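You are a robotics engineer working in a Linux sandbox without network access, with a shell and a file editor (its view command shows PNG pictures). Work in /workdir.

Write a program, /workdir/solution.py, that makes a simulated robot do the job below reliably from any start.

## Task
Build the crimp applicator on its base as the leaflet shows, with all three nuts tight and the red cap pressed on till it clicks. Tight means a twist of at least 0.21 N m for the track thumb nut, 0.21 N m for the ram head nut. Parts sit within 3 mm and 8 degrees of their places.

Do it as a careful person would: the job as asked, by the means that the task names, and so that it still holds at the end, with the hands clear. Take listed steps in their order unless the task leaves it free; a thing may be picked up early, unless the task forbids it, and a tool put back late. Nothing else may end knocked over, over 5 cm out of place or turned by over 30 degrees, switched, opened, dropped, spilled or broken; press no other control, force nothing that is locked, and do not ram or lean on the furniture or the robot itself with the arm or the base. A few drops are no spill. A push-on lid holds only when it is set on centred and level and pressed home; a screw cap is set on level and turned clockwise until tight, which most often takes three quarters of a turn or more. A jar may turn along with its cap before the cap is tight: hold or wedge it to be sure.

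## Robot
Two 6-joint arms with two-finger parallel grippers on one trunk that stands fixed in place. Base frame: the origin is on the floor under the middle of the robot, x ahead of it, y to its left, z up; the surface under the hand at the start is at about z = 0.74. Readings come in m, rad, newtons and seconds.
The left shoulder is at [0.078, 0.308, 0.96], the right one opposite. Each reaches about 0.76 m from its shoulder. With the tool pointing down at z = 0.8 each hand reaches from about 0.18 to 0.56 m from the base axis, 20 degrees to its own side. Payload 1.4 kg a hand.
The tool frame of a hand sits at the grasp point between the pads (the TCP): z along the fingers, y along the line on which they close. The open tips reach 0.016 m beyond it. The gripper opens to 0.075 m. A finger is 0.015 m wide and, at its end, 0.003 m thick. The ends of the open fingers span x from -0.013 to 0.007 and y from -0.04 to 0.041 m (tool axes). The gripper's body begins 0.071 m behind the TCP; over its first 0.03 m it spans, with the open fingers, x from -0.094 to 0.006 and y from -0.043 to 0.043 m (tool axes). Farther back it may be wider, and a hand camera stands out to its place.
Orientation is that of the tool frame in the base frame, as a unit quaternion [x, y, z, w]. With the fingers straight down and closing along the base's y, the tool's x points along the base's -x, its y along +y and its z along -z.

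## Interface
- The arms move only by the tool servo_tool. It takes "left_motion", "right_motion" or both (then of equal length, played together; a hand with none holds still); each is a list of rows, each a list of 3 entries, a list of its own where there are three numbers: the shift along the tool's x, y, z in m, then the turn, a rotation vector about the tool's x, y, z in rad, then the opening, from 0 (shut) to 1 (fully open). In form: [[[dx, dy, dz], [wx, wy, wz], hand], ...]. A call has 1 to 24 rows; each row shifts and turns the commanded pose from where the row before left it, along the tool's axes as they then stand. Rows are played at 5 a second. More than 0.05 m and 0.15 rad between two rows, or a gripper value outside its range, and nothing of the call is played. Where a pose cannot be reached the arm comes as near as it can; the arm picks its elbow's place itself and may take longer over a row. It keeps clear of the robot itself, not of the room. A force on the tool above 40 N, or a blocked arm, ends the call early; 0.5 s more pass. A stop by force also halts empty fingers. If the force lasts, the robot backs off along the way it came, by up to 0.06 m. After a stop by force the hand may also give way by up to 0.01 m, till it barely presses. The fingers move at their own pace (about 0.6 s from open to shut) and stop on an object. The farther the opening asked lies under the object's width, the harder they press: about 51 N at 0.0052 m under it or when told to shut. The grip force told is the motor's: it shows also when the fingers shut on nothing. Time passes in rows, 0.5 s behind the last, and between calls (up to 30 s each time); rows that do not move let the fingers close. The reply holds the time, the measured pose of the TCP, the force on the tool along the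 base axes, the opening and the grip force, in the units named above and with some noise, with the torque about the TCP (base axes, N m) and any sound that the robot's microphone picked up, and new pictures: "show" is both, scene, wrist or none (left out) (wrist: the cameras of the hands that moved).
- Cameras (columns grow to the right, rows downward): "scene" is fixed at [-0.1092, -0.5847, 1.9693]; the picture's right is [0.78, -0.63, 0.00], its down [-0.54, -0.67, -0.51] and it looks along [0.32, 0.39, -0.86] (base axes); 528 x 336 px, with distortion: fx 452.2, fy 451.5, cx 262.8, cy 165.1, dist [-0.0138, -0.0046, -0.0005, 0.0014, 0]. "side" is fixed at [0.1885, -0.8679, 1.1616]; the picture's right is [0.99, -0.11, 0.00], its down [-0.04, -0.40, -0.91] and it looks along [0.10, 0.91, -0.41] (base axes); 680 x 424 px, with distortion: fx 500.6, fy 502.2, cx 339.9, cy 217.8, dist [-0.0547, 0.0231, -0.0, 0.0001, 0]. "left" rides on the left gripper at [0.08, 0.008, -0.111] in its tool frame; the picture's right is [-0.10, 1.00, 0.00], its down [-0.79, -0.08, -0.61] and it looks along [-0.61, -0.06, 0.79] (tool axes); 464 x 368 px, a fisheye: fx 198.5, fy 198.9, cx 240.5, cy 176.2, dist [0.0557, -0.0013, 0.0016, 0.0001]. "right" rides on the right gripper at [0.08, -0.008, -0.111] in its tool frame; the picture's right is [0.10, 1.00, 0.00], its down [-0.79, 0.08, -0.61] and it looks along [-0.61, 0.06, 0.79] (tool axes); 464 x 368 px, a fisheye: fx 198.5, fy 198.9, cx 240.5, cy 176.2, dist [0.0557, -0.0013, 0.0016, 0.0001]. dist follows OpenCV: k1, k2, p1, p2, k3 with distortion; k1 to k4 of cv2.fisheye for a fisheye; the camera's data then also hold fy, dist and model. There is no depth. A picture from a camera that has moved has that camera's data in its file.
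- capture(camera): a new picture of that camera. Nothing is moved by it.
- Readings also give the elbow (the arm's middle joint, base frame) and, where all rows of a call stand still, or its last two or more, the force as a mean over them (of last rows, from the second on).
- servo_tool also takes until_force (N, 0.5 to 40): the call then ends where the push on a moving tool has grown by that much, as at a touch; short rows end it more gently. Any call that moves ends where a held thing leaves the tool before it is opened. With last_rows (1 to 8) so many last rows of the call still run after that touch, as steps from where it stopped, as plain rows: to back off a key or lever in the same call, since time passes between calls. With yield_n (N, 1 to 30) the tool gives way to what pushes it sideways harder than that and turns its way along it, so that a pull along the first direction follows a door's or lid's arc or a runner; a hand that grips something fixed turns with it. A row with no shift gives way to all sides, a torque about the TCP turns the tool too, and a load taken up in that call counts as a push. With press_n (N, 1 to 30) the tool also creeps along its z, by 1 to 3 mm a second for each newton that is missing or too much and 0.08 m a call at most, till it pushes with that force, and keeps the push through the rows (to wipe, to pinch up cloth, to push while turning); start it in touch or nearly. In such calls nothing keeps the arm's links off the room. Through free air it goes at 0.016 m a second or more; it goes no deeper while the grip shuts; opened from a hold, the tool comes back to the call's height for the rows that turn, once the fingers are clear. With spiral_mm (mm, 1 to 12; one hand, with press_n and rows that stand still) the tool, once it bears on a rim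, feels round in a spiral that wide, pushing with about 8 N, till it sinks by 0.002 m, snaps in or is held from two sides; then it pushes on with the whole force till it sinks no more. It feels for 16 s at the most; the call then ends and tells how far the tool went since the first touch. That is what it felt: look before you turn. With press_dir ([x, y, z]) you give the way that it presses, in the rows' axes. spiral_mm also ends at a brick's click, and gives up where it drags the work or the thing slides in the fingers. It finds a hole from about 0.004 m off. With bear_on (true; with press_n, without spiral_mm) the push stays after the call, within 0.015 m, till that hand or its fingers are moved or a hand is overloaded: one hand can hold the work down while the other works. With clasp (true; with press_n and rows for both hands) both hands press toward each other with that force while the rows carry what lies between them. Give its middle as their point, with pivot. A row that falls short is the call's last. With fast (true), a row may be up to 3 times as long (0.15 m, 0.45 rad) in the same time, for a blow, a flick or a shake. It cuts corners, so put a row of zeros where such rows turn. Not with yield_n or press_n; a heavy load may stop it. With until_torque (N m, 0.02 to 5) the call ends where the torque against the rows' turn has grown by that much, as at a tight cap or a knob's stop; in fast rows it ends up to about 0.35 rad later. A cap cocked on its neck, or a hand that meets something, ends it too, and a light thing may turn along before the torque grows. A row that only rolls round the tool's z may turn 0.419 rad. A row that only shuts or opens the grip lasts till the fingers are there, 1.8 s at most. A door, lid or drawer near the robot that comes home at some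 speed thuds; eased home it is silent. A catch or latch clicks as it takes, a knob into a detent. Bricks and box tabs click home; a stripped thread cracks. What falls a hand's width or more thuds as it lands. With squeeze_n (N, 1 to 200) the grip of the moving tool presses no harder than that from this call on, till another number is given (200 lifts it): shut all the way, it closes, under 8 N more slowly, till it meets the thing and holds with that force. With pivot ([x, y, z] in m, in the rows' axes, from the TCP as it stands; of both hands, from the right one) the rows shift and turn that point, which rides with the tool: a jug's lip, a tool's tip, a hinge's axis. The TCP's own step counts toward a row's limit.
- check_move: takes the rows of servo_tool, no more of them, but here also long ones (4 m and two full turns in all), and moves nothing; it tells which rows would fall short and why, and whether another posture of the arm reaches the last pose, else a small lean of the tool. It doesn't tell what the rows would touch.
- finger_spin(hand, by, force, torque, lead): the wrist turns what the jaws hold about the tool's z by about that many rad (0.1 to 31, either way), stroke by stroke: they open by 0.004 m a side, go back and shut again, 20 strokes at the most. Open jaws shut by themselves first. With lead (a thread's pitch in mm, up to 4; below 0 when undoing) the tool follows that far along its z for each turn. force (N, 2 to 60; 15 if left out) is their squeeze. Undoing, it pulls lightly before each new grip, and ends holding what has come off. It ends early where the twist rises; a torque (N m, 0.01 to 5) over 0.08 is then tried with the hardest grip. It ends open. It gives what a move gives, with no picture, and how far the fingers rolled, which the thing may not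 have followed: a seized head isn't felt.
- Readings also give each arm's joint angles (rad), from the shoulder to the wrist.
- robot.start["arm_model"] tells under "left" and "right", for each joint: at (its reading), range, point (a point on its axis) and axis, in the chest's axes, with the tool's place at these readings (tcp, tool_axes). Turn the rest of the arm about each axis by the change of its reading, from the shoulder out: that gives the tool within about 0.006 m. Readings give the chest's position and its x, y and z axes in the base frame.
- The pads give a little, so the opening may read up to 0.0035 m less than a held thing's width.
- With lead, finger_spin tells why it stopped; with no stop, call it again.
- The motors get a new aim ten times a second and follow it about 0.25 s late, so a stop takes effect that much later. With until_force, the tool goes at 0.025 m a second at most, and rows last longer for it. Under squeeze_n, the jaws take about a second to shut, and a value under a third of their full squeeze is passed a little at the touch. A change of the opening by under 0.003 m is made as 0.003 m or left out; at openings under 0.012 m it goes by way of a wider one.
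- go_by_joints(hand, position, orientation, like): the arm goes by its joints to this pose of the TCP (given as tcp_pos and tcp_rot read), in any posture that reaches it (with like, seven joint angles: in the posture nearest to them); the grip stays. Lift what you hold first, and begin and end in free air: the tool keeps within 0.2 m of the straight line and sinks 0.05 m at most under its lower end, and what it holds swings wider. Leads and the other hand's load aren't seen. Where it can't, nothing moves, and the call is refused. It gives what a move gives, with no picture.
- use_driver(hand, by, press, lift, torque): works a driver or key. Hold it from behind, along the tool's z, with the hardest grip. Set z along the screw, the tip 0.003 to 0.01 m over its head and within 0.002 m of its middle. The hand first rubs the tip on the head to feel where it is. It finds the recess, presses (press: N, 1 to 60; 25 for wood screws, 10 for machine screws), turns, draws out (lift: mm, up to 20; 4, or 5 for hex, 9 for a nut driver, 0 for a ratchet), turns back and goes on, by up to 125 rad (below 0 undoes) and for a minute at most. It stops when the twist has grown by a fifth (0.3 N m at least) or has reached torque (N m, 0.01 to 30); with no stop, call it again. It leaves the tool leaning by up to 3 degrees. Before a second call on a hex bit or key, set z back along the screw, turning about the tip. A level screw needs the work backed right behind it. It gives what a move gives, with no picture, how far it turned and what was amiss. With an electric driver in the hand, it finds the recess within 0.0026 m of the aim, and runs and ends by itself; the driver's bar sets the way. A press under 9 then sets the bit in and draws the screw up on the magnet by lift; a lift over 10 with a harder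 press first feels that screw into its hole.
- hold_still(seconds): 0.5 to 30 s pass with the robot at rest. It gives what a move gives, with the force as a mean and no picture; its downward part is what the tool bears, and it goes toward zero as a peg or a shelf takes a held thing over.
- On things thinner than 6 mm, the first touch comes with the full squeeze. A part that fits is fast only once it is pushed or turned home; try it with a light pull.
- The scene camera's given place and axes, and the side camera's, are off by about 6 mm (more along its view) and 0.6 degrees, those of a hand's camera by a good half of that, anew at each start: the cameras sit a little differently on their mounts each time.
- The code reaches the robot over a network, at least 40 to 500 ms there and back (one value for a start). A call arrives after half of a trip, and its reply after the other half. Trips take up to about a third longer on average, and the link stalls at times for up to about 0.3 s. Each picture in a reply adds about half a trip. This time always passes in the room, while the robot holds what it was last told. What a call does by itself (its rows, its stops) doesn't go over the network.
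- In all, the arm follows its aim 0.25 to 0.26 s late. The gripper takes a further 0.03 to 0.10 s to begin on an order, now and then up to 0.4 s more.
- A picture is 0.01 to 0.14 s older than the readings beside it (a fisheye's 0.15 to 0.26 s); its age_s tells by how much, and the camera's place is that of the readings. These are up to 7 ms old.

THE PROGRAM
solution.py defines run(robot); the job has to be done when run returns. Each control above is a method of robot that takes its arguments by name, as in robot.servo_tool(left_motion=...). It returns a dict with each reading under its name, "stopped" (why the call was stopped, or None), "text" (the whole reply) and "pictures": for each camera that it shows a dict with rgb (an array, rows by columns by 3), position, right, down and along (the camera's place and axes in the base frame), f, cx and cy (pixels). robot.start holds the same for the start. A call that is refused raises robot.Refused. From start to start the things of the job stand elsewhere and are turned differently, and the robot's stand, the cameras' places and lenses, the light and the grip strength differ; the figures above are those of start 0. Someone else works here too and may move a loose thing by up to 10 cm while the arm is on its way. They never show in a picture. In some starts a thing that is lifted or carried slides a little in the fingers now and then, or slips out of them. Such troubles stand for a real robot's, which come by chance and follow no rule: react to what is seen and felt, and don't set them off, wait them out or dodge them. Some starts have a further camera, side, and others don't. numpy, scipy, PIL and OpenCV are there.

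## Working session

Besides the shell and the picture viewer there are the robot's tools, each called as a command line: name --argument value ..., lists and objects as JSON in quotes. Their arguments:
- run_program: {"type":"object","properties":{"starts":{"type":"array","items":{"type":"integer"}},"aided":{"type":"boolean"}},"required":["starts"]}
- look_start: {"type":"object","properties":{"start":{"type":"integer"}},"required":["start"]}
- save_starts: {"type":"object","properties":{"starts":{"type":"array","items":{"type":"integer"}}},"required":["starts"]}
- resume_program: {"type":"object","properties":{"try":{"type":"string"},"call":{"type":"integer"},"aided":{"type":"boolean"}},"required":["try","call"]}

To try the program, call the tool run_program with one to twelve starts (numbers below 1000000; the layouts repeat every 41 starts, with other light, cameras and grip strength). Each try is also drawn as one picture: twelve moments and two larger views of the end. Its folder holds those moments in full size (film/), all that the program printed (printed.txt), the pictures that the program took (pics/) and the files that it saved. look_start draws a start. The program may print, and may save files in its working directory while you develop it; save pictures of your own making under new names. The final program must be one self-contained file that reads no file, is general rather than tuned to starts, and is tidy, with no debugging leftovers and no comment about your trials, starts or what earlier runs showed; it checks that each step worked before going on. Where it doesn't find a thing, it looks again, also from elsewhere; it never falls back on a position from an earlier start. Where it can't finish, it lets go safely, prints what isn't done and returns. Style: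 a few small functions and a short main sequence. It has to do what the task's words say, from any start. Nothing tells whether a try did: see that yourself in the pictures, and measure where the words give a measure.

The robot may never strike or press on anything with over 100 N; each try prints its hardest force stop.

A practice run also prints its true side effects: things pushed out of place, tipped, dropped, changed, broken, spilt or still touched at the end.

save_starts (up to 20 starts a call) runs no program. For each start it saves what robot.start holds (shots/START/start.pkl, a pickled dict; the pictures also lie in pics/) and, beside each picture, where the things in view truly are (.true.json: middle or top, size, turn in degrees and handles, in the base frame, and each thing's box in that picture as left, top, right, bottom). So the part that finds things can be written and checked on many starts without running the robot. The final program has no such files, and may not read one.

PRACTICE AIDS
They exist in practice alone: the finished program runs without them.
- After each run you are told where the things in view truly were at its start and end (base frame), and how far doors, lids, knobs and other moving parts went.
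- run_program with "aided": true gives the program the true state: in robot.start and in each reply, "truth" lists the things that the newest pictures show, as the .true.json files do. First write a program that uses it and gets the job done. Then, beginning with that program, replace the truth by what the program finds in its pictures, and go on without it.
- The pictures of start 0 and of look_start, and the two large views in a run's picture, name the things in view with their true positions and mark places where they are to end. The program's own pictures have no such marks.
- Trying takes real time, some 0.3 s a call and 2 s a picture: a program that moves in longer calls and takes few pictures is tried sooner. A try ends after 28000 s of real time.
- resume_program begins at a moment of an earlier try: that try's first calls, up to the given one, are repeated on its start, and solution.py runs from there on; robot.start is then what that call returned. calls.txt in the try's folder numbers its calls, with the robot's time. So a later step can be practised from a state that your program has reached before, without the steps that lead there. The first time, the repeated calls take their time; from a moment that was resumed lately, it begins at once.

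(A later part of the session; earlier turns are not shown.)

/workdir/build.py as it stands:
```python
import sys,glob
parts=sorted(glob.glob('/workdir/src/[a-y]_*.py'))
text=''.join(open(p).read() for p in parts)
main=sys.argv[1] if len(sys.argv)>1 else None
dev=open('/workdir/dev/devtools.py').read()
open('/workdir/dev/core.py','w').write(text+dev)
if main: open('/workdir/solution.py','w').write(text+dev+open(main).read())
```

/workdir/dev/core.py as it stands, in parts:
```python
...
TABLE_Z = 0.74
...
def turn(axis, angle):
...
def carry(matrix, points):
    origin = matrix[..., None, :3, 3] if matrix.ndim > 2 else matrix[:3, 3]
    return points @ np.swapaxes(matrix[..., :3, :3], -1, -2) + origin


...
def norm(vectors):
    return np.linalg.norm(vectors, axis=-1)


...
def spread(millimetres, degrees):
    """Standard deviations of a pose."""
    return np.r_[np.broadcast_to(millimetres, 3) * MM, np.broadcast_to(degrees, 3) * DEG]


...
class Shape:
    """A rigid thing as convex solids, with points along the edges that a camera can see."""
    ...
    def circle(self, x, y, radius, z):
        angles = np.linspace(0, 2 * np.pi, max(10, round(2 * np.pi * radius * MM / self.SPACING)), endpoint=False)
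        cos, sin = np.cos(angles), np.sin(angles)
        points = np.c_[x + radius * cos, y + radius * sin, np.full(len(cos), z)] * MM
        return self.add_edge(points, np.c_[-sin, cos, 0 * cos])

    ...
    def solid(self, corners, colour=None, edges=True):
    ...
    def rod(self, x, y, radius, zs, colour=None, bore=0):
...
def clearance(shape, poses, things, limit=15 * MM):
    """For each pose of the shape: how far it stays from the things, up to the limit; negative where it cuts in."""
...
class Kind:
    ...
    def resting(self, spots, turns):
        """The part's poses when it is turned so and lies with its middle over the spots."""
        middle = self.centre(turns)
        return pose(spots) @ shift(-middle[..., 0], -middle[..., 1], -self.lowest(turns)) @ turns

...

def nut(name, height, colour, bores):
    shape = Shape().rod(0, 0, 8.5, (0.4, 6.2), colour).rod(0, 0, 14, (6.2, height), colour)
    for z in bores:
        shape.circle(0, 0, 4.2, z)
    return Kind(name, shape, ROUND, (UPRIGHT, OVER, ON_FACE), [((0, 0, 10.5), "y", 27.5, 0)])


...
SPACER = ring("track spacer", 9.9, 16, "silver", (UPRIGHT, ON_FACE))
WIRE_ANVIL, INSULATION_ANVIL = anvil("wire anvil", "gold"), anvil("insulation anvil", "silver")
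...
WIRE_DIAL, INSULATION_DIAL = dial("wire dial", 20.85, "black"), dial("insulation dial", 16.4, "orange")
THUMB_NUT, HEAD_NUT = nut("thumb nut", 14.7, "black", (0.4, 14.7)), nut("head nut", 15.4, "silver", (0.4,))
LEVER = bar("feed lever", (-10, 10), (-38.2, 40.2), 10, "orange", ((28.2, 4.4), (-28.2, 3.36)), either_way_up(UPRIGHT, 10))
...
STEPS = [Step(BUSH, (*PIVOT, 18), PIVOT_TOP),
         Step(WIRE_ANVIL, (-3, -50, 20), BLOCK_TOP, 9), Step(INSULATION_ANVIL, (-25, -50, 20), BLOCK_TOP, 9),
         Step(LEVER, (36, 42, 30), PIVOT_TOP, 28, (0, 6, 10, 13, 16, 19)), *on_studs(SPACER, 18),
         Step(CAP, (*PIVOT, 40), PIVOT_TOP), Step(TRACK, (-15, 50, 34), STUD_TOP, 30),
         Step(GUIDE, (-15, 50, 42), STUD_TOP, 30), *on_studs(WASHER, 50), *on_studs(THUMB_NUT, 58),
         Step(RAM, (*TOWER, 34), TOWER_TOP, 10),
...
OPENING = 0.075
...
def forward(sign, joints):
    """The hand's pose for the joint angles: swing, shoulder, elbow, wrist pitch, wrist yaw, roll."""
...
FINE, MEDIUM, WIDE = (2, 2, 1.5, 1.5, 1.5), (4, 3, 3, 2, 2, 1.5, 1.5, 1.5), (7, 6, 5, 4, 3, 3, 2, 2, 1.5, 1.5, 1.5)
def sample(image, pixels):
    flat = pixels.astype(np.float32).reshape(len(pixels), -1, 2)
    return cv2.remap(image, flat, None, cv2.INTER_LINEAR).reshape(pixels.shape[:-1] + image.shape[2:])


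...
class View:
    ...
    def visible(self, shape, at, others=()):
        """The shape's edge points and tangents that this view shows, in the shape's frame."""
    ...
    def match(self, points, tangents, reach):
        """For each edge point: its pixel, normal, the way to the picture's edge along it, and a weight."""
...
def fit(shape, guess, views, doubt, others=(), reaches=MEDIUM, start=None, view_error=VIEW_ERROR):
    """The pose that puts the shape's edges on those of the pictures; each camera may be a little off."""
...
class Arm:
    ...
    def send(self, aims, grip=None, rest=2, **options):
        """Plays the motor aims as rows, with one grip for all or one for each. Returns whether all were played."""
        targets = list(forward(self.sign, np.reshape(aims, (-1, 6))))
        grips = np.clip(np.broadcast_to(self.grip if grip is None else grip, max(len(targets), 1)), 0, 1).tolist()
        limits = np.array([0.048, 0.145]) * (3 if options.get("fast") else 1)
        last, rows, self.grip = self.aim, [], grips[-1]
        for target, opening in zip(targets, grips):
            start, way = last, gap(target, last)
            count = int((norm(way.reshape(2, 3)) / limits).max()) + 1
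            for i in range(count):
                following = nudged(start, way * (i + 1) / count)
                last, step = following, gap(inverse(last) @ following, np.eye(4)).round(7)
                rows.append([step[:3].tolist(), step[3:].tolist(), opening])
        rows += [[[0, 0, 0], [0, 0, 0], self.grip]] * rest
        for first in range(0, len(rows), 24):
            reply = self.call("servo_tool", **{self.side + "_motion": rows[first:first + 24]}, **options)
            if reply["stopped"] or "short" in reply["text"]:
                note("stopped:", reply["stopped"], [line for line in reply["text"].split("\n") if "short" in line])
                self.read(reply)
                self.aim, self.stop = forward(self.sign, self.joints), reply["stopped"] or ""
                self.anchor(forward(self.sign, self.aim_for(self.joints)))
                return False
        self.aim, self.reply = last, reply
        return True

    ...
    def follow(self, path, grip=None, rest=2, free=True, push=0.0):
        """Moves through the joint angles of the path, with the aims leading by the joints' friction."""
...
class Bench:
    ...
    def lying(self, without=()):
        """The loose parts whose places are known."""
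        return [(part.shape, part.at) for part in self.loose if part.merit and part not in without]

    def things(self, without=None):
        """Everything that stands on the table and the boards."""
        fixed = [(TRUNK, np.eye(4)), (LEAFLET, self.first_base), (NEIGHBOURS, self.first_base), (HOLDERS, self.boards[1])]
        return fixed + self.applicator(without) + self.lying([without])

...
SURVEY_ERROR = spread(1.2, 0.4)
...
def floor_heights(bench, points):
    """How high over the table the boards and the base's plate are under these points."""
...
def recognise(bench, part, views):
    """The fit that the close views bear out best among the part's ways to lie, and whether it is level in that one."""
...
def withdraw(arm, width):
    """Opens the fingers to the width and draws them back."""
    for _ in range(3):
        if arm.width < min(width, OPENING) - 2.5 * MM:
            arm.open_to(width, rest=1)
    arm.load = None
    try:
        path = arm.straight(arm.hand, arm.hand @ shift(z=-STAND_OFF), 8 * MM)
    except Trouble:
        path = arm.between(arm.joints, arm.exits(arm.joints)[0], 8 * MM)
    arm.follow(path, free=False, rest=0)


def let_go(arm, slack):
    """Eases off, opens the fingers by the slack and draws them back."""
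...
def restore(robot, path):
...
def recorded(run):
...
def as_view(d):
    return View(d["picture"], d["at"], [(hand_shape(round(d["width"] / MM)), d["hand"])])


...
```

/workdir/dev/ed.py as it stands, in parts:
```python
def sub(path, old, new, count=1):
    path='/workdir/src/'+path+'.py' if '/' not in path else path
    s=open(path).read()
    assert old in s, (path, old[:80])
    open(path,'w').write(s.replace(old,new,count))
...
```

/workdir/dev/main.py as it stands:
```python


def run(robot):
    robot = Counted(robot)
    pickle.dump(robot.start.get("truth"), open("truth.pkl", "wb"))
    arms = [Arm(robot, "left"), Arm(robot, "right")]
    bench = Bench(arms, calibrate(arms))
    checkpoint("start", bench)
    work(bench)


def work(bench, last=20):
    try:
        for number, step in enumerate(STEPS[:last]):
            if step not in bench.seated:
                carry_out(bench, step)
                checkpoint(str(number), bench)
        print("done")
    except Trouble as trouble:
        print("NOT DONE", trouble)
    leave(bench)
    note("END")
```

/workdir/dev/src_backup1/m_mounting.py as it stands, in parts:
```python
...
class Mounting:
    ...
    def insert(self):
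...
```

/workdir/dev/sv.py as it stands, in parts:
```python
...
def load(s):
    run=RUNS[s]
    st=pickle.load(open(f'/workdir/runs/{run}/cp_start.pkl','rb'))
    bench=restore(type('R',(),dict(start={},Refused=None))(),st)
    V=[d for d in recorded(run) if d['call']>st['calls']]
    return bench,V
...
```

```bash
cd /workdir && sed -n '/STEP 7 feed track attempt 0/,/STEP 9 /p' runs/038_start37/log.txt | cut -c1-200; grep -h "^ *[0-9]* screw" runs/03*/log.txt
```

```text
 359 STEP 7 feed track attempt 0
 364   choices [(0.48, 0.38, 'f', 16), (0.43, 0.35, 'f', 13), (0.38, 0.29, 'f', 9), (0.28, 0.19, 'L', 0), (0.25, 0.17, 'L', 0)]
 364   examined feed track 0.38 168 moved 3.3 False board 0.73 162 TRUTH d [ 9.1 -7.7 -3.2] tilt 16/16
 365 plan feed track share 0.0 lean 0 2.9 [('left', 1, 0, -7.5, 0, [0.47, 0.05, 0.78], [0.0, 0.0, 1.0])]
 368   hover 0.47 104 [ 1.22  0.15 -2.58  0.36 -3.76  0.33]
 369    reach [ 0.55  1.21 -5.18 -0.5   0.5   0.03] [-5.7 -0.3 18.3]
 370    reach [ 0.87  1.36 -5.04 -0.46  0.59  0.11] [-9.1  0.6 27.8]
 370    reach [ 1.05  2.07 -4.42 -0.63  0.6   0.03] [-10.3   2.1  33.3]
 371 stopped: stopped in row 1 (left hand): the force on the tool passed its limit at 40 N (the readings are from after the stop); the commanded pose is now the measured one []
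 372   shut [ 1.17  3.89 -4.46 -0.95  0.89  0.17] width 41.6 of 42.0
 374   held 0.47 101 [ 0.92  0.21  0.03 -0.08  0.12  0.03]
 375   lifted [-6.81 -1.37 28.03  0.    1.52  0.09] [-1.1  0.1 -3.9] w 41.6
 382   base 0.44 199 [-0.8  -0.85 -0.71  0.08  0.01 -0.09]
 383   held 0.52 101 [ 0.17 -0.06 -0.38  0.11 -0.17 -0.51]
 383   TRUE error [ 0.59  0.03 -2.49]
 386   peck aim [ 0.    0.04 -0.21] got [ 3.58 -2.1   0.06] h -1.2 F [ 3.1 -2.4  8. ]
 390   peck aim [ 0.    0.04 -0.21] got [ 1.48 -1.37 -0.55] h -1.8 F [-1.6  0.5  5.1]
 393   peck aim [-0.13  0.    0.13] got [-1.1   0.82 -0.03] h -16.3 F [ 0.1 -0.8  1.5]
 398   lower [-1.37  1.01  0.06] h 17.5 F [-2.4  1.4 12. ]
 401   lower [-1.19  1.21  0.01] h 18.3 F [-4.1  1.4 11.5]
 404   lower [-0.94  0.97 -0.  ] h -6.6 F [-0.8  0.1  6.5]
 408   base first 0.35 401 [ 0.28  0.29 -0.49  0.24  0.15  0.08]
 408   base 0.35 401 [ 0.28  0.29 -0.5   0.24  0.15  0.08]
 408   seat 96 [-0.48  0.26 -0.83  0.15  0.05 -0.46] [0.6  0.3  0.3  0.28 0.13 0.11 0.12 0.11 0.18 0.16 0.15 0.12 0.14 0.16 0.15]
 408 CHECKPOINT 7 291
 408 STEP 8 strip guide attempt 0
 415   choices [(0.82, 0.62, 'L', 0), (0.79, 0.63, 'L', 0), (0.78, 0.62, 'L', 0), (0.74, 0.63, 'f', 0), (0.71, 0.63, 'f', 0)]
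 415   examined strip guide 0.62 185 moved 1.3 True board 0.81 96 TRUTH d [  9.5 -12.4   0.1] tilt 0/0
 417 plan strip guide share 0.0 lean 0 5.6 [('left', 0, 0, 0.0, 0, [0.47, 0.05, 0.78], [0.0, 0.0, 1.0])]
 421   hover 0.63 114 [0.11 0.25 0.76 0.03 0.02 0.27]
 423    reach [-0.92  0.01  0.69  0.05 -0.06 -0.2 ] [0.6 0.  1.5]
 424   shut [-0.93 -0.13  0.75  0.07 -0.07 -0.15] width 23.4 of 24.0
 426   held 0.51 96 [-0.29  0.01 -0.2  -0.13  0.01  0.24]
 428   lifted [-1.81 -0.88 33.57 -0.02  0.49 -0.03] [ 0.4 -0.7 -2.4] w 23.4
 434   base 0.42 178 [-0.45 -0.32 -1.04  0.04  0.08 -0.15]
 434   held 0.49 96 [-0.04  0.03  0.04 -0.11 -0.03 -0.02]
 434   TRUE error [-0.33 -0.16  0.11]
 436   peck aim [ 0.12 -0.04 -0.01] got [-1.21  0.79 -0.02] h -13.7 F [-1.2  1.1  0.4]
 440   lower [-0.5   1.59  0.05] h 12.7 F [-0.5  0.1 10.1]
 443   lower [-0.7   1.16 -0.02] h 13.2 F [-1.4  0.1  9.5]
 447   lower [-1.17  1.31 -0.03] h 12.0 F [ 0.  -0.3 12.7]
 450   base 0.4 314 [-0.32  0.47 -0.82 -0.11  0.12 -0.07]
 450   seat 76 [ 0.03 -0.26  0.42  0.08 -0.05  0.13] [0.33 0.38 0.43 0.57 0.62 0.64 0.61 0.35 0.33 0.3  0.24 0.28]
 453   base 0.41 176 [-0.86 -0.25 -0.31 -0.11 -0.04 -0.01]
 453   seat 72 [-0.03  0.01 -0.05  0.25  0.6   0.57] [0.08 0.11 0.24 0.09 0.24 0.44 0.16 0.13 0.13 0.1  0.18 0.11]
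 459   base 0.42 128 [ 0.81  0.1  -1.05  0.13  0.37 -0.06]
 460   seat 67 [-0.05 -0.14 -0.11  0.19 -0.85  0.05] [0.17 0.13 0.02 0.25 0.53 0.2  0.13 0.27 0.17 0.3  0.19 0.21]
 460 TROUBLE the strip guide is not in its seat
 460 STEP 8 strip guide attempt 1
 465   choices [(0.49, 0.36, 'f', 0), (0.2, 0.0, 'L', 0)]
 465   examined strip guide 0.36 158 moved 2.6 False board 0.00 0 TRUTH d [ -0.2 -15.6  -0.4] tilt 0/1
 470 plan strip guide share 0.0 lean 0 6.0 [('left', 0, 0, 0.0, 0, [0.47, 0.05, 0.78], [0.0, 0.0, 1.0])]
 475   hover 0.66 101 [-1.23 -0.57  0.02  0.84  0.16  0.4 ]
 476    reach [-0.61  1.79 -0.42 -0.11 -0.11  0.06] [ 0.6 -0.9 -0.2]
 477   shut [-0.26  0.24  3.41  0.25  0.22 -0.05] width 23.4 of 24.0
 478   slid? 0.4 0.47 [ 2.07  0.07  0.06 -0.24  2.27 -1.15]
 478   held 0.4 78 [ 0.56 -0.02 -0.2  -0.1  -5.25 -0.71]
 481   lifted [ 0.67  0.19 31.88  0.27  0.39  0.02] [ 0.3  0.8 -2.3] w 23.4
 482   base 0.41 147 [-0.28  0.34 -0.11 -0.28 -0.05 -0.03]
 482   slid? 0.39 0.54 [-0.24  0.09  4.27 -0.05  4.19 -0.04]
 482   held 0.54 88 [-0.24  0.09  4.27 -0.05  4.19 -0.04]
 483   TRUE error [ 0.52 -1.01 -0.88]
 485   peck aim [ 0.01 -0.04 -0.21] got [-1.06 -0.95 -0.25] h -14.9 F [-0.8  0.7  0.8]
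 488   lower [-0.64 -1.26 -0.23] h -1.2 F [-0.6  1.2  3.8]
 492   base 0.4 255 [-0.66 -0.88 -0.37 -0.01  0.03 -0.1 ]
 492   seat 76 [-0.18  0.29  0.05 -1.47 -0.32  0.15] [0.57 0.35 0.35 0.34 0.3  0.3  0.34 0.35 0.34 0.31 0.29 0.26]
 492 CHECKPOINT 8 338
 492 STEP 9 drag washer attempt 0
 590 screw left 239.99999999999997 435.0 tilt 7.500000000000012
 746 screw left 225.0 420.0 tilt 7.500000000000012
1148 screw right 315.0 465.0 tilt 37.500000000000036
1170 screw right 315.0 465.0 tilt 37.500000000000036
1198 screw right 315.0 510.0 tilt 0.0
 552 screw left 255.0 450.0 tilt 0.0
 688 screw left 239.99999999999997 435.0 tilt 0.0
```

View /workdir/runs/038_start37/sheet2.png

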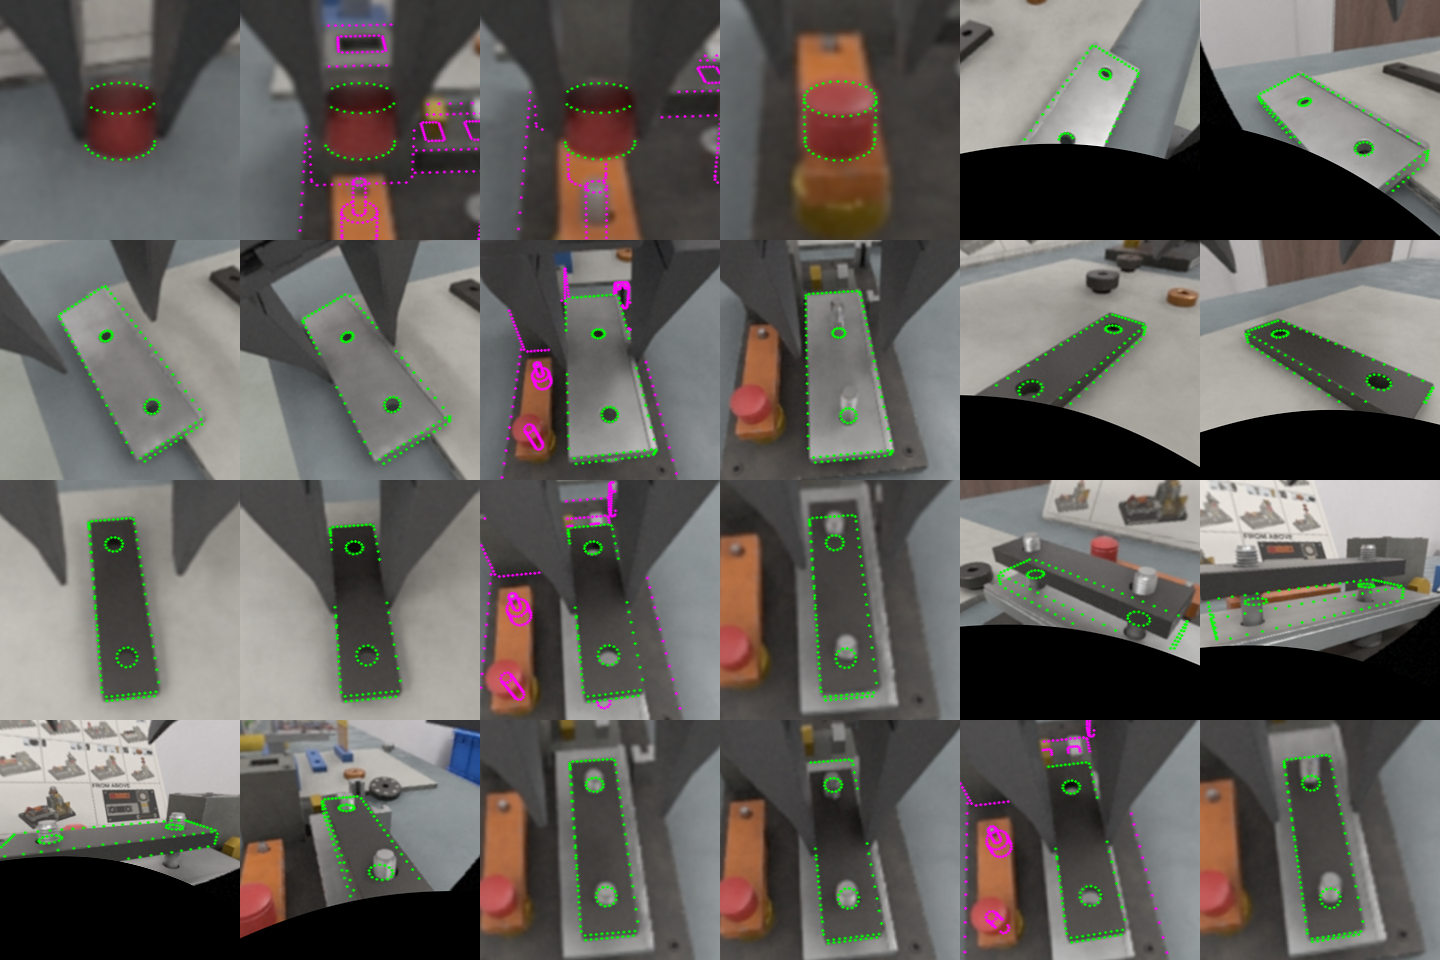

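```bash
cd /workdir && cat > dev/e1.py <<'E'
import sys; sys.path.insert(0,'/workdir/dev')
from ed import *
sub('b_models.py','''def nut(name, height, colour, bores):
    shape = Shape().rod(0, 0, 8.5, (0.4, 6.2), colour).rod(0, 0, 14, (6.2, height), colour)
    for z in bores:
        shape.circle(0, 0, 4.2, z)
    return Kind''','''def nut(name, colour, capped):
    shape = Shape().rod(0, 0, 8.5, (0.4, 6.2), colour).rod(0, 0, 14, (6.2, 14.7), colour).circle(0, 0, 4.2, 0.4)
    if capped:
        cap = [(r * np.cos(a), r * np.sin(a), z) for a in np.arange(12) * np.pi / 6 for r, z in ((14, 14.7), (12, 18.5))]
        shape.solid(cap, colour, False).circle(0, 0, 12, 18.5)
    else:
        shape.circle(0, 0, 4.2, 14.7)
    return Kind''')
sub('b_models.py','nut("thumb nut", 14.7, "black", (0.4, 14.7)), nut("head nut", 15.4, "silver", (0.4,))','nut("thumb nut", "black", False), nut("head nut", "silver", True)')
sub('e_arm.py','''                self.aim, self.stop = forward(self.sign, self.joints), reply["stopped"] or ""
''','''                self.aim, self.grip, self.stop = forward(self.sign, self.joints), grips[0], reply["stopped"] or ""
''')
sub('l_handling.py','''    arm.follow(path, free=False, rest=0)


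def let_go''','''    arm.follow(path, width / OPENING, free=False, rest=0)


def let_go''')
E
cat dev/ed.py; python dev/e1.py && python build.py dev/main.py && cat > dev/t33.py <<'E'
import sys; sys.path.insert(0,'/workdir/dev')
from core import *
import core
core.note=lambda *a,**k:None
class Rb: 
    start=pickle.load(open('/workdir/shots/37/start.pkl','rb')); Refused=Exception
def measures(shape,at,views,others):
    out=[]
    for v in views:
        f=fit(shape,at,[v],spread(1.2,0.3),others,MEDIUM,view_error=spread(.02,.01))
        p,t=v.visible(shape,f.at,others)
        if len(p)<4: continue
        P,T=carry(f.at,p),t@f.at[:3,:3].T
        px,n,w,wt=v.match(P,T,1.5)
        im=cv2.GaussianBlur(v.image,(0,0),0.5)
        gx,gy=sample(cv2.Sobel(im,-1,1,0)/8,px[:,None])[:,0],sample(cv2.Sobel(im,-1,0,1)/8,px[:,None])[:,0]
        ac=norm(gx*n[:,:1]+gy*n[:,1:])/3**.5; le=norm(gx*n[:,1:]-gy*n[:,:1])/3**.5
        near=1/(1+(w/0.375)**2); near2=1/(1+(w/0.6)**2)
        g=np.hypot(ac,le)
        ori=(ac**2-le**2)/(g**2+1e-6)
        pk=np.sqrt(36*(wt/near)/(1-np.minimum(wt/near,.999)))
        out.append(np.c_[wt,near*pk**2/(pk**2+9),ori*g/(g+1),near2*(wt>0)*np.maximum(ori,0)**2*pk**2/(pk**2+4),near2*(wt>0)*np.maximum(ori,0)**4*pk**2/(pk**2+2)])
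    return np.vstack(out).mean(0) if out else np.zeros(5)
rng=np.random.default_rng(0)
T,P=[],[]
for run in sys.argv[1:]:
    R=recorded(run)
    for k in ['start']+list(range(19)):
        try: bench=restore(Rb,f'runs/{run}/cp_{k}.pkl')
        except FileNotFoundError: continue
        if k=='start': continue
        c=bench.arms[0].robot.calls; step=STEPS[k+1]
        views=[as_view(d) for d in R if d['call']>c][:2]
        parts=sorted((p for p in bench.loose if p.kind is step.kind and p.merit),key=lambda p:-p.merit)
        if not parts or len(views)<2: continue
        part=parts[0]
        f,level=recognise(bench,part,views)
        m=measures(part.shape,f.at,views,bench.things(part)); T.append(m)
        s='%s %-18s %.2f %s'%(run[-7:],part.kind.name,f.support,m)
        best=[]
        for kind in (HEAD_NUT,SPACER,INSULATION_ANVIL):
            fs=[]
            for i in range(14):
                a=rng.uniform(0,6.28); spot=part.centre+(part.kind.size/2+.02)*np.array([np.cos(a),np.sin(a),0])
                spot[2]=TABLE_Z+floor_heights(bench,spot[None])[0]
                g=kind.resting(spot,turn('z',rng.uniform(0,6.28))@kind.rests[rng.integers(len(kind.rests))])
                if clearance(kind.shape,g[None],[(part.shape,f.at)]+bench.lying([part]))[0]<0: continue
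                ff=fit(kind.shape,g,views,spread(3,8),bench.things(),WIDE,view_error=SURVEY_ERROR)
                if ff.count>50: fs.append(ff)
            if fs:
                ff=max(fs,key=lambda f:f.support); best.append(measures(kind.shape,ff.at,views,bench.things())); P.append(best[-1])
        print(s,'| phantom',np.max(best,0) if best else None,flush=True)
T,P=np.array(T),np.array(P)
print('true',np.percentile(T,[0,5,15,50],axis=0)); print('phantom',np.percentile(P,[50,85,95,100],axis=0))
E
(OMP_NUM_THREADS=1 python dev/t33.py 038_start4 > /tmp/a.txt & OMP_NUM_THREADS=1 python dev/t33.py 038_start37 > /tmp/b.txt; wait); cat /tmp/a.txt /tmp/b.txt
```

```text
def sub(path, old, new, count=1):
    path='/workdir/src/'+path+'.py' if '/' not in path else path
    s=open(path).read()
    assert old in s, (path, old[:80])
    open(path,'w').write(s.replace(old,new,count))
def cut(path, start, end, new):
    path='/workdir/src/'+path+'.py' if '/' not in path else path
    s=open(path).read()
    i=s.index(start); j=len(s) if end is None else s.index(end,i)
    open(path,'w').write(s[:i]+new+s[j:])Traceback (most recent call last):
  File "/workdir/dev/e1.py", line 3, in <module>
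    sub('b_models.py','''def nut(name, height, colour, bores):
    ~~~^^^^^^^^^^^^^^^^^^^^^^^^^^^^^^^^^^^^^^^^^^^^^^^^^^^^^^^
        shape = Shape().rod(0, 0, 8.5, (0.4, 6.2), colour).rod(0, 0, 14, (6.2, height), colour)
        ^^^^^^^^^^^^^^^^^^^^^^^^^^^^^^^^^^^^^^^^^^^^^^^^^^^^^^^^^^^^^^^^^^^^^^^^^^^^^^^^^^^^^^^
    ...<8 lines>...
            shape.circle(0, 0, 4.2, 14.7)
            ^^^^^^^^^^^^^^^^^^^^^^^^^^^^^
        return Kind''')
        ^^^^^^^^^^^^^^^
  File "/workdir/dev/ed.py", line 3, in sub
    s=open(path).read()
      ~~~~^^^^^^
FileNotFoundError: [Errno 2] No such file or directory: '/workdir/src/b_models.py.py'
python3.13: can't open file '/workdir/dev/t33.py': [Errno 2] No such file or directory
python3.13: can't open file '/workdir/dev/t33.py': [Errno 2] No such file or directory
```

```bash
cd /workdir && sed -i "s/\.py',/',/" dev/e1.py && python dev/e1.py && python build.py dev/main.py && cat > dev/t33.py <<'E'
import sys; sys.path.insert(0,'/workdir/dev')
from core import *
import core
core.note=lambda *a,**k:None
class Rb: 
    start=pickle.load(open('/workdir/shots/37/start.pkl','rb')); Refused=Exception
def measures(shape,at,views,others):
    out=[]
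    for v in views:
        f=fit(shape,at,[v],spread(1.2,0.3),others,MEDIUM,view_error=spread(.02,.01))
        p,t=v.visible(shape,f.at,others)
        if len(p)<4: continue
        P,T=carry(f.at,p),t@f.at[:3,:3].T
        px,n,w,wt=v.match(P,T,1.5)
        im=cv2.GaussianBlur(v.image,(0,0),0.5)
        gx,gy=sample(cv2.Sobel(im,-1,1,0)/8,px[:,None])[:,0],sample(cv2.Sobel(im,-1,0,1)/8,px[:,None])[:,0]
        ac=norm(gx*n[:,:1]+gy*n[:,1:])/3**.5; le=norm(gx*n[:,1:]-gy*n[:,:1])/3**.5
        near=1/(1+(w/0.375)**2); near2=1/(1+(w/0.6)**2)
        g=np.hypot(ac,le)
        ori=(ac**2-le**2)/(g**2+1e-6)
        pk=np.sqrt(36*(wt/near)/(1-np.minimum(wt/near,.999)))
        out.append(np.c_[wt,near*pk**2/(pk**2+9),ori*g/(g+1),near2*(wt>0)*np.maximum(ori,0)**2*pk**2/(pk**2+4),near2*(wt>0)*np.maximum(ori,0)**4*pk**2/(pk**2+2)])
    return np.vstack(out).mean(0) if out else np.zeros(5)
rng=np.random.default_rng(0)
T,P=[],[]
for run in sys.argv[1:]:
    R=recorded(run)
    for k in ['start']+list(range(19)):
        try: bench=restore(Rb,f'runs/{run}/cp_{k}.pkl')
        except FileNotFoundError: continue
        if k=='start': continue
        c=bench.arms[0].robot.calls; step=STEPS[k+1]
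        views=[as_view(d) for d in R if d['call']>c][:2]
        parts=sorted((p for p in bench.loose if p.kind is step.kind and p.merit),key=lambda p:-p.merit)
        if not parts or len(views)<2: continue
        part=parts[0]
        f,level=recognise(bench,part,views)
        m=measures(part.shape,f.at,views,bench.things(part)); T.append(m)
        s='%s %-18s %.2f %s'%(run[-7:],part.kind.name,f.support,m)
        best=[]
        for kind in (HEAD_NUT,SPACER,INSULATION_ANVIL):
            fs=[]
            for i in range(14):
                a=rng.uniform(0,6.28); spot=part.centre+(part.kind.size/2+.02)*np.array([np.cos(a),np.sin(a),0])
                spot[2]=TABLE_Z+floor_heights(bench,spot[None])[0]
                g=kind.resting(spot,turn('z',rng.uniform(0,6.28))@kind.rests[rng.integers(len(kind.rests))])
                if clearance(kind.shape,g[None],[(part.shape,f.at)]+bench.lying([part]))[0]<0: continue
                ff=fit(kind.shape,g,views,spread(3,8),bench.things(),WIDE,view_error=SURVEY_ERROR)
                if ff.count>50: fs.append(ff)
            if fs:
                ff=max(fs,key=lambda f:f.support); best.append(measures(kind.shape,ff.at,views,bench.things())); P.append(best[-1])
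        print(s,'| phantom',np.max(best,0) if best else None,flush=True)
T,P=np.array(T),np.array(P)
print('true',np.percentile(T,[0,5,15,50],axis=0)); print('phantom',np.percentile(P,[50,85,95,100],axis=0))
E
(OMP_NUM_THREADS=1 python dev/t33.py 038_start4 > /tmp/a.txt & OMP_NUM_THREADS=1 python dev/t33.py 038_start37 > /tmp/b.txt; wait); cat /tmp/a.txt /tmp/b.txt
```

```text
_start4 wire anvil         0.35 [0.34 0.44 0.67 0.49 0.45] | phantom [0.41 0.45 0.44 0.46 0.45]
_start4 insulation anvil   0.42 [0.42 0.52 0.6  0.52 0.49] | phantom [0.41 0.46 0.38 0.45 0.45]
_start4 feed lever         0.69 [0.7  0.78 0.9  0.84 0.82] | phantom [0.32 0.36 0.37 0.37 0.37]
_start4 track spacer       0.39 [0.39 0.5  0.67 0.52 0.47] | phantom [0.19 0.23 0.36 0.25 0.23]
_start4 track spacer       0.42 [0.42 0.52 0.67 0.51 0.47] | phantom [0.36 0.4  0.32 0.39 0.39]
_start4 red cap            0.76 [0.76 0.84 0.87 0.83 0.78] | phantom [0.04 0.06 0.13 0.05 0.04]
_start4 feed track         0.46 [0.45 0.52 0.73 0.56 0.53] | phantom [0.45 0.48 0.49 0.49 0.49]
_start4 strip guide        0.76 [0.75 0.8  0.92 0.86 0.85] | phantom [0.39 0.43 0.42 0.45 0.45]
_start4 drag washer        0.62 [0.62 0.7  0.87 0.75 0.71] | phantom [0.11 0.15 0.11 0.11 0.11]
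_start4 drag washer        0.46 [0.47 0.53 0.8  0.56 0.52] | phantom [0.14 0.18 0.19 0.16 0.16]
_start4 thumb nut          0.55 [0.54 0.6  0.85 0.69 0.66] | phantom [0.3  0.33 0.34 0.37 0.36]
_start4 thumb nut          0.33 [0.41 0.46 0.66 0.49 0.45] | phantom [0.37 0.41 0.34 0.42 0.42]
_start4 ram                0.49 [0.49 0.56 0.74 0.6  0.58] | phantom [0.34 0.42 0.41 0.37 0.36]
_start4 wire crimper       0.49 [0.48 0.57 0.77 0.62 0.59] | phantom [0.23 0.29 0.12 0.29 0.29]
_start4 insulation crimper 0.37 [0.37 0.49 0.66 0.54 0.52] | phantom [0.2  0.26 0.47 0.28 0.24]
_start4 wire dial          0.47 [0.47 0.55 0.78 0.63 0.62] | phantom [0.19 0.24 0.27 0.24 0.24]
_start4 insulation dial    0.02 [0.02 0.03 0.06 0.03 0.03] | phantom [0.35 0.39 0.26 0.37 0.36]
_start4 guard              0.36 [0.38 0.46 0.66 0.52 0.51] | phantom [0.32 0.36 0.41 0.34 0.33]
_start4 head nut           0.30 [0.29 0.41 0.57 0.45 0.43] | phantom [0.36 0.42 0.42 0.37 0.35]
true [[0.02 0.03 0.06 0.03 0.03]
 [0.26 0.38 0.52 0.41 0.39]
 [0.36 0.46 0.64 0.49 0.45]
 [0.45 0.52 0.73 0.56 0.52]]
phantom [[0.15 0.18 0.19 0.18 0.17]
 [0.35 0.39 0.39 0.37 0.37]
 [0.39 0.44 0.44 0.45 0.45]
 [0.45 0.48 0.49 0.49 0.49]]
start37 wire anvil         0.58 [0.58 0.68 0.82 0.71 0.68] | phantom [0.16 0.2  0.2  0.18 0.17]
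start37 insulation anvil   0.44 [0.44 0.54 0.57 0.51 0.47] | phantom [0.4  0.42 0.49 0.48 0.47]
start37 feed lever         0.79 [0.79 0.85 0.92 0.88 0.86] | phantom [0.16 0.2  0.36 0.18 0.17]
start37 track spacer       0.49 [0.49 0.58 0.76 0.61 0.57] | phantom [0.33 0.35 0.44 0.33 0.33]
start37 track spacer       0.52 [0.52 0.58 0.76 0.6  0.57] | phantom [0.44 0.48 0.45 0.47 0.46]
start37 red cap            0.73 [0.72 0.81 0.87 0.82 0.78] | phantom [0.22 0.27 0.25 0.24 0.22]
start37 feed track         0.38 [0.37 0.41 0.82 0.49 0.47] | phantom [0.25 0.28 0.3  0.29 0.29]
start37 strip guide        0.62 [0.62 0.67 0.85 0.75 0.74] | phantom [0.52 0.6  0.5  0.59 0.58]
start37 drag washer        0.71 [0.7  0.75 0.89 0.78 0.74] | phantom [0.39 0.42 0.36 0.42 0.41]
start37 drag washer        0.58 [0.58 0.63 0.89 0.69 0.65] | phantom [0.11 0.14 0.26 0.13 0.12]
start37 thumb nut          0.53 [0.53 0.58 0.83 0.66 0.63] | phantom [0.38 0.42 0.34 0.42 0.41]
start37 thumb nut          0.54 [0.54 0.62 0.78 0.65 0.62] | phantom [0.1  0.16 0.17 0.13 0.12]
start37 ram                0.58 [0.58 0.63 0.76 0.67 0.64] | phantom [0.42 0.46 0.6  0.51 0.49]
start37 wire crimper       0.58 [0.58 0.65 0.83 0.69 0.65] | phantom [0.49 0.53 0.45 0.54 0.53]
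start37 insulation crimper 0.50 [0.49 0.62 0.74 0.62 0.58] | phantom [0.13 0.17 0.2  0.18 0.18]
start37 wire dial          0.54 [0.52 0.59 0.77 0.64 0.6 ] | phantom [0.15 0.19 0.19 0.17 0.16]
start37 insulation dial    0.61 [0.59 0.64 0.88 0.7  0.66] | phantom [0.21 0.25 0.3  0.26 0.26]
start37 guard              0.37 [0.36 0.43 0.52 0.46 0.45] | phantom [0.14 0.18 0.12 0.14 0.14]
start37 head nut           0.53 [0.53 0.61 0.76 0.63 0.59] | phantom [0.32 0.37 0.42 0.36 0.35]
true [[0.36 0.41 0.52 0.46 0.45]
 [0.37 0.43 0.57 0.49 0.47]
 [0.47 0.56 0.75 0.58 0.54]
 [0.54 0.62 0.82 0.66 0.63]]
phantom [[0.15 0.18 0.18 0.16 0.15]
 [0.36 0.4  0.4  0.39 0.39]
 [0.45 0.49 0.49 0.52 0.5 ]
 [0.52 0.6  0.6  0.59 0.58]]
```

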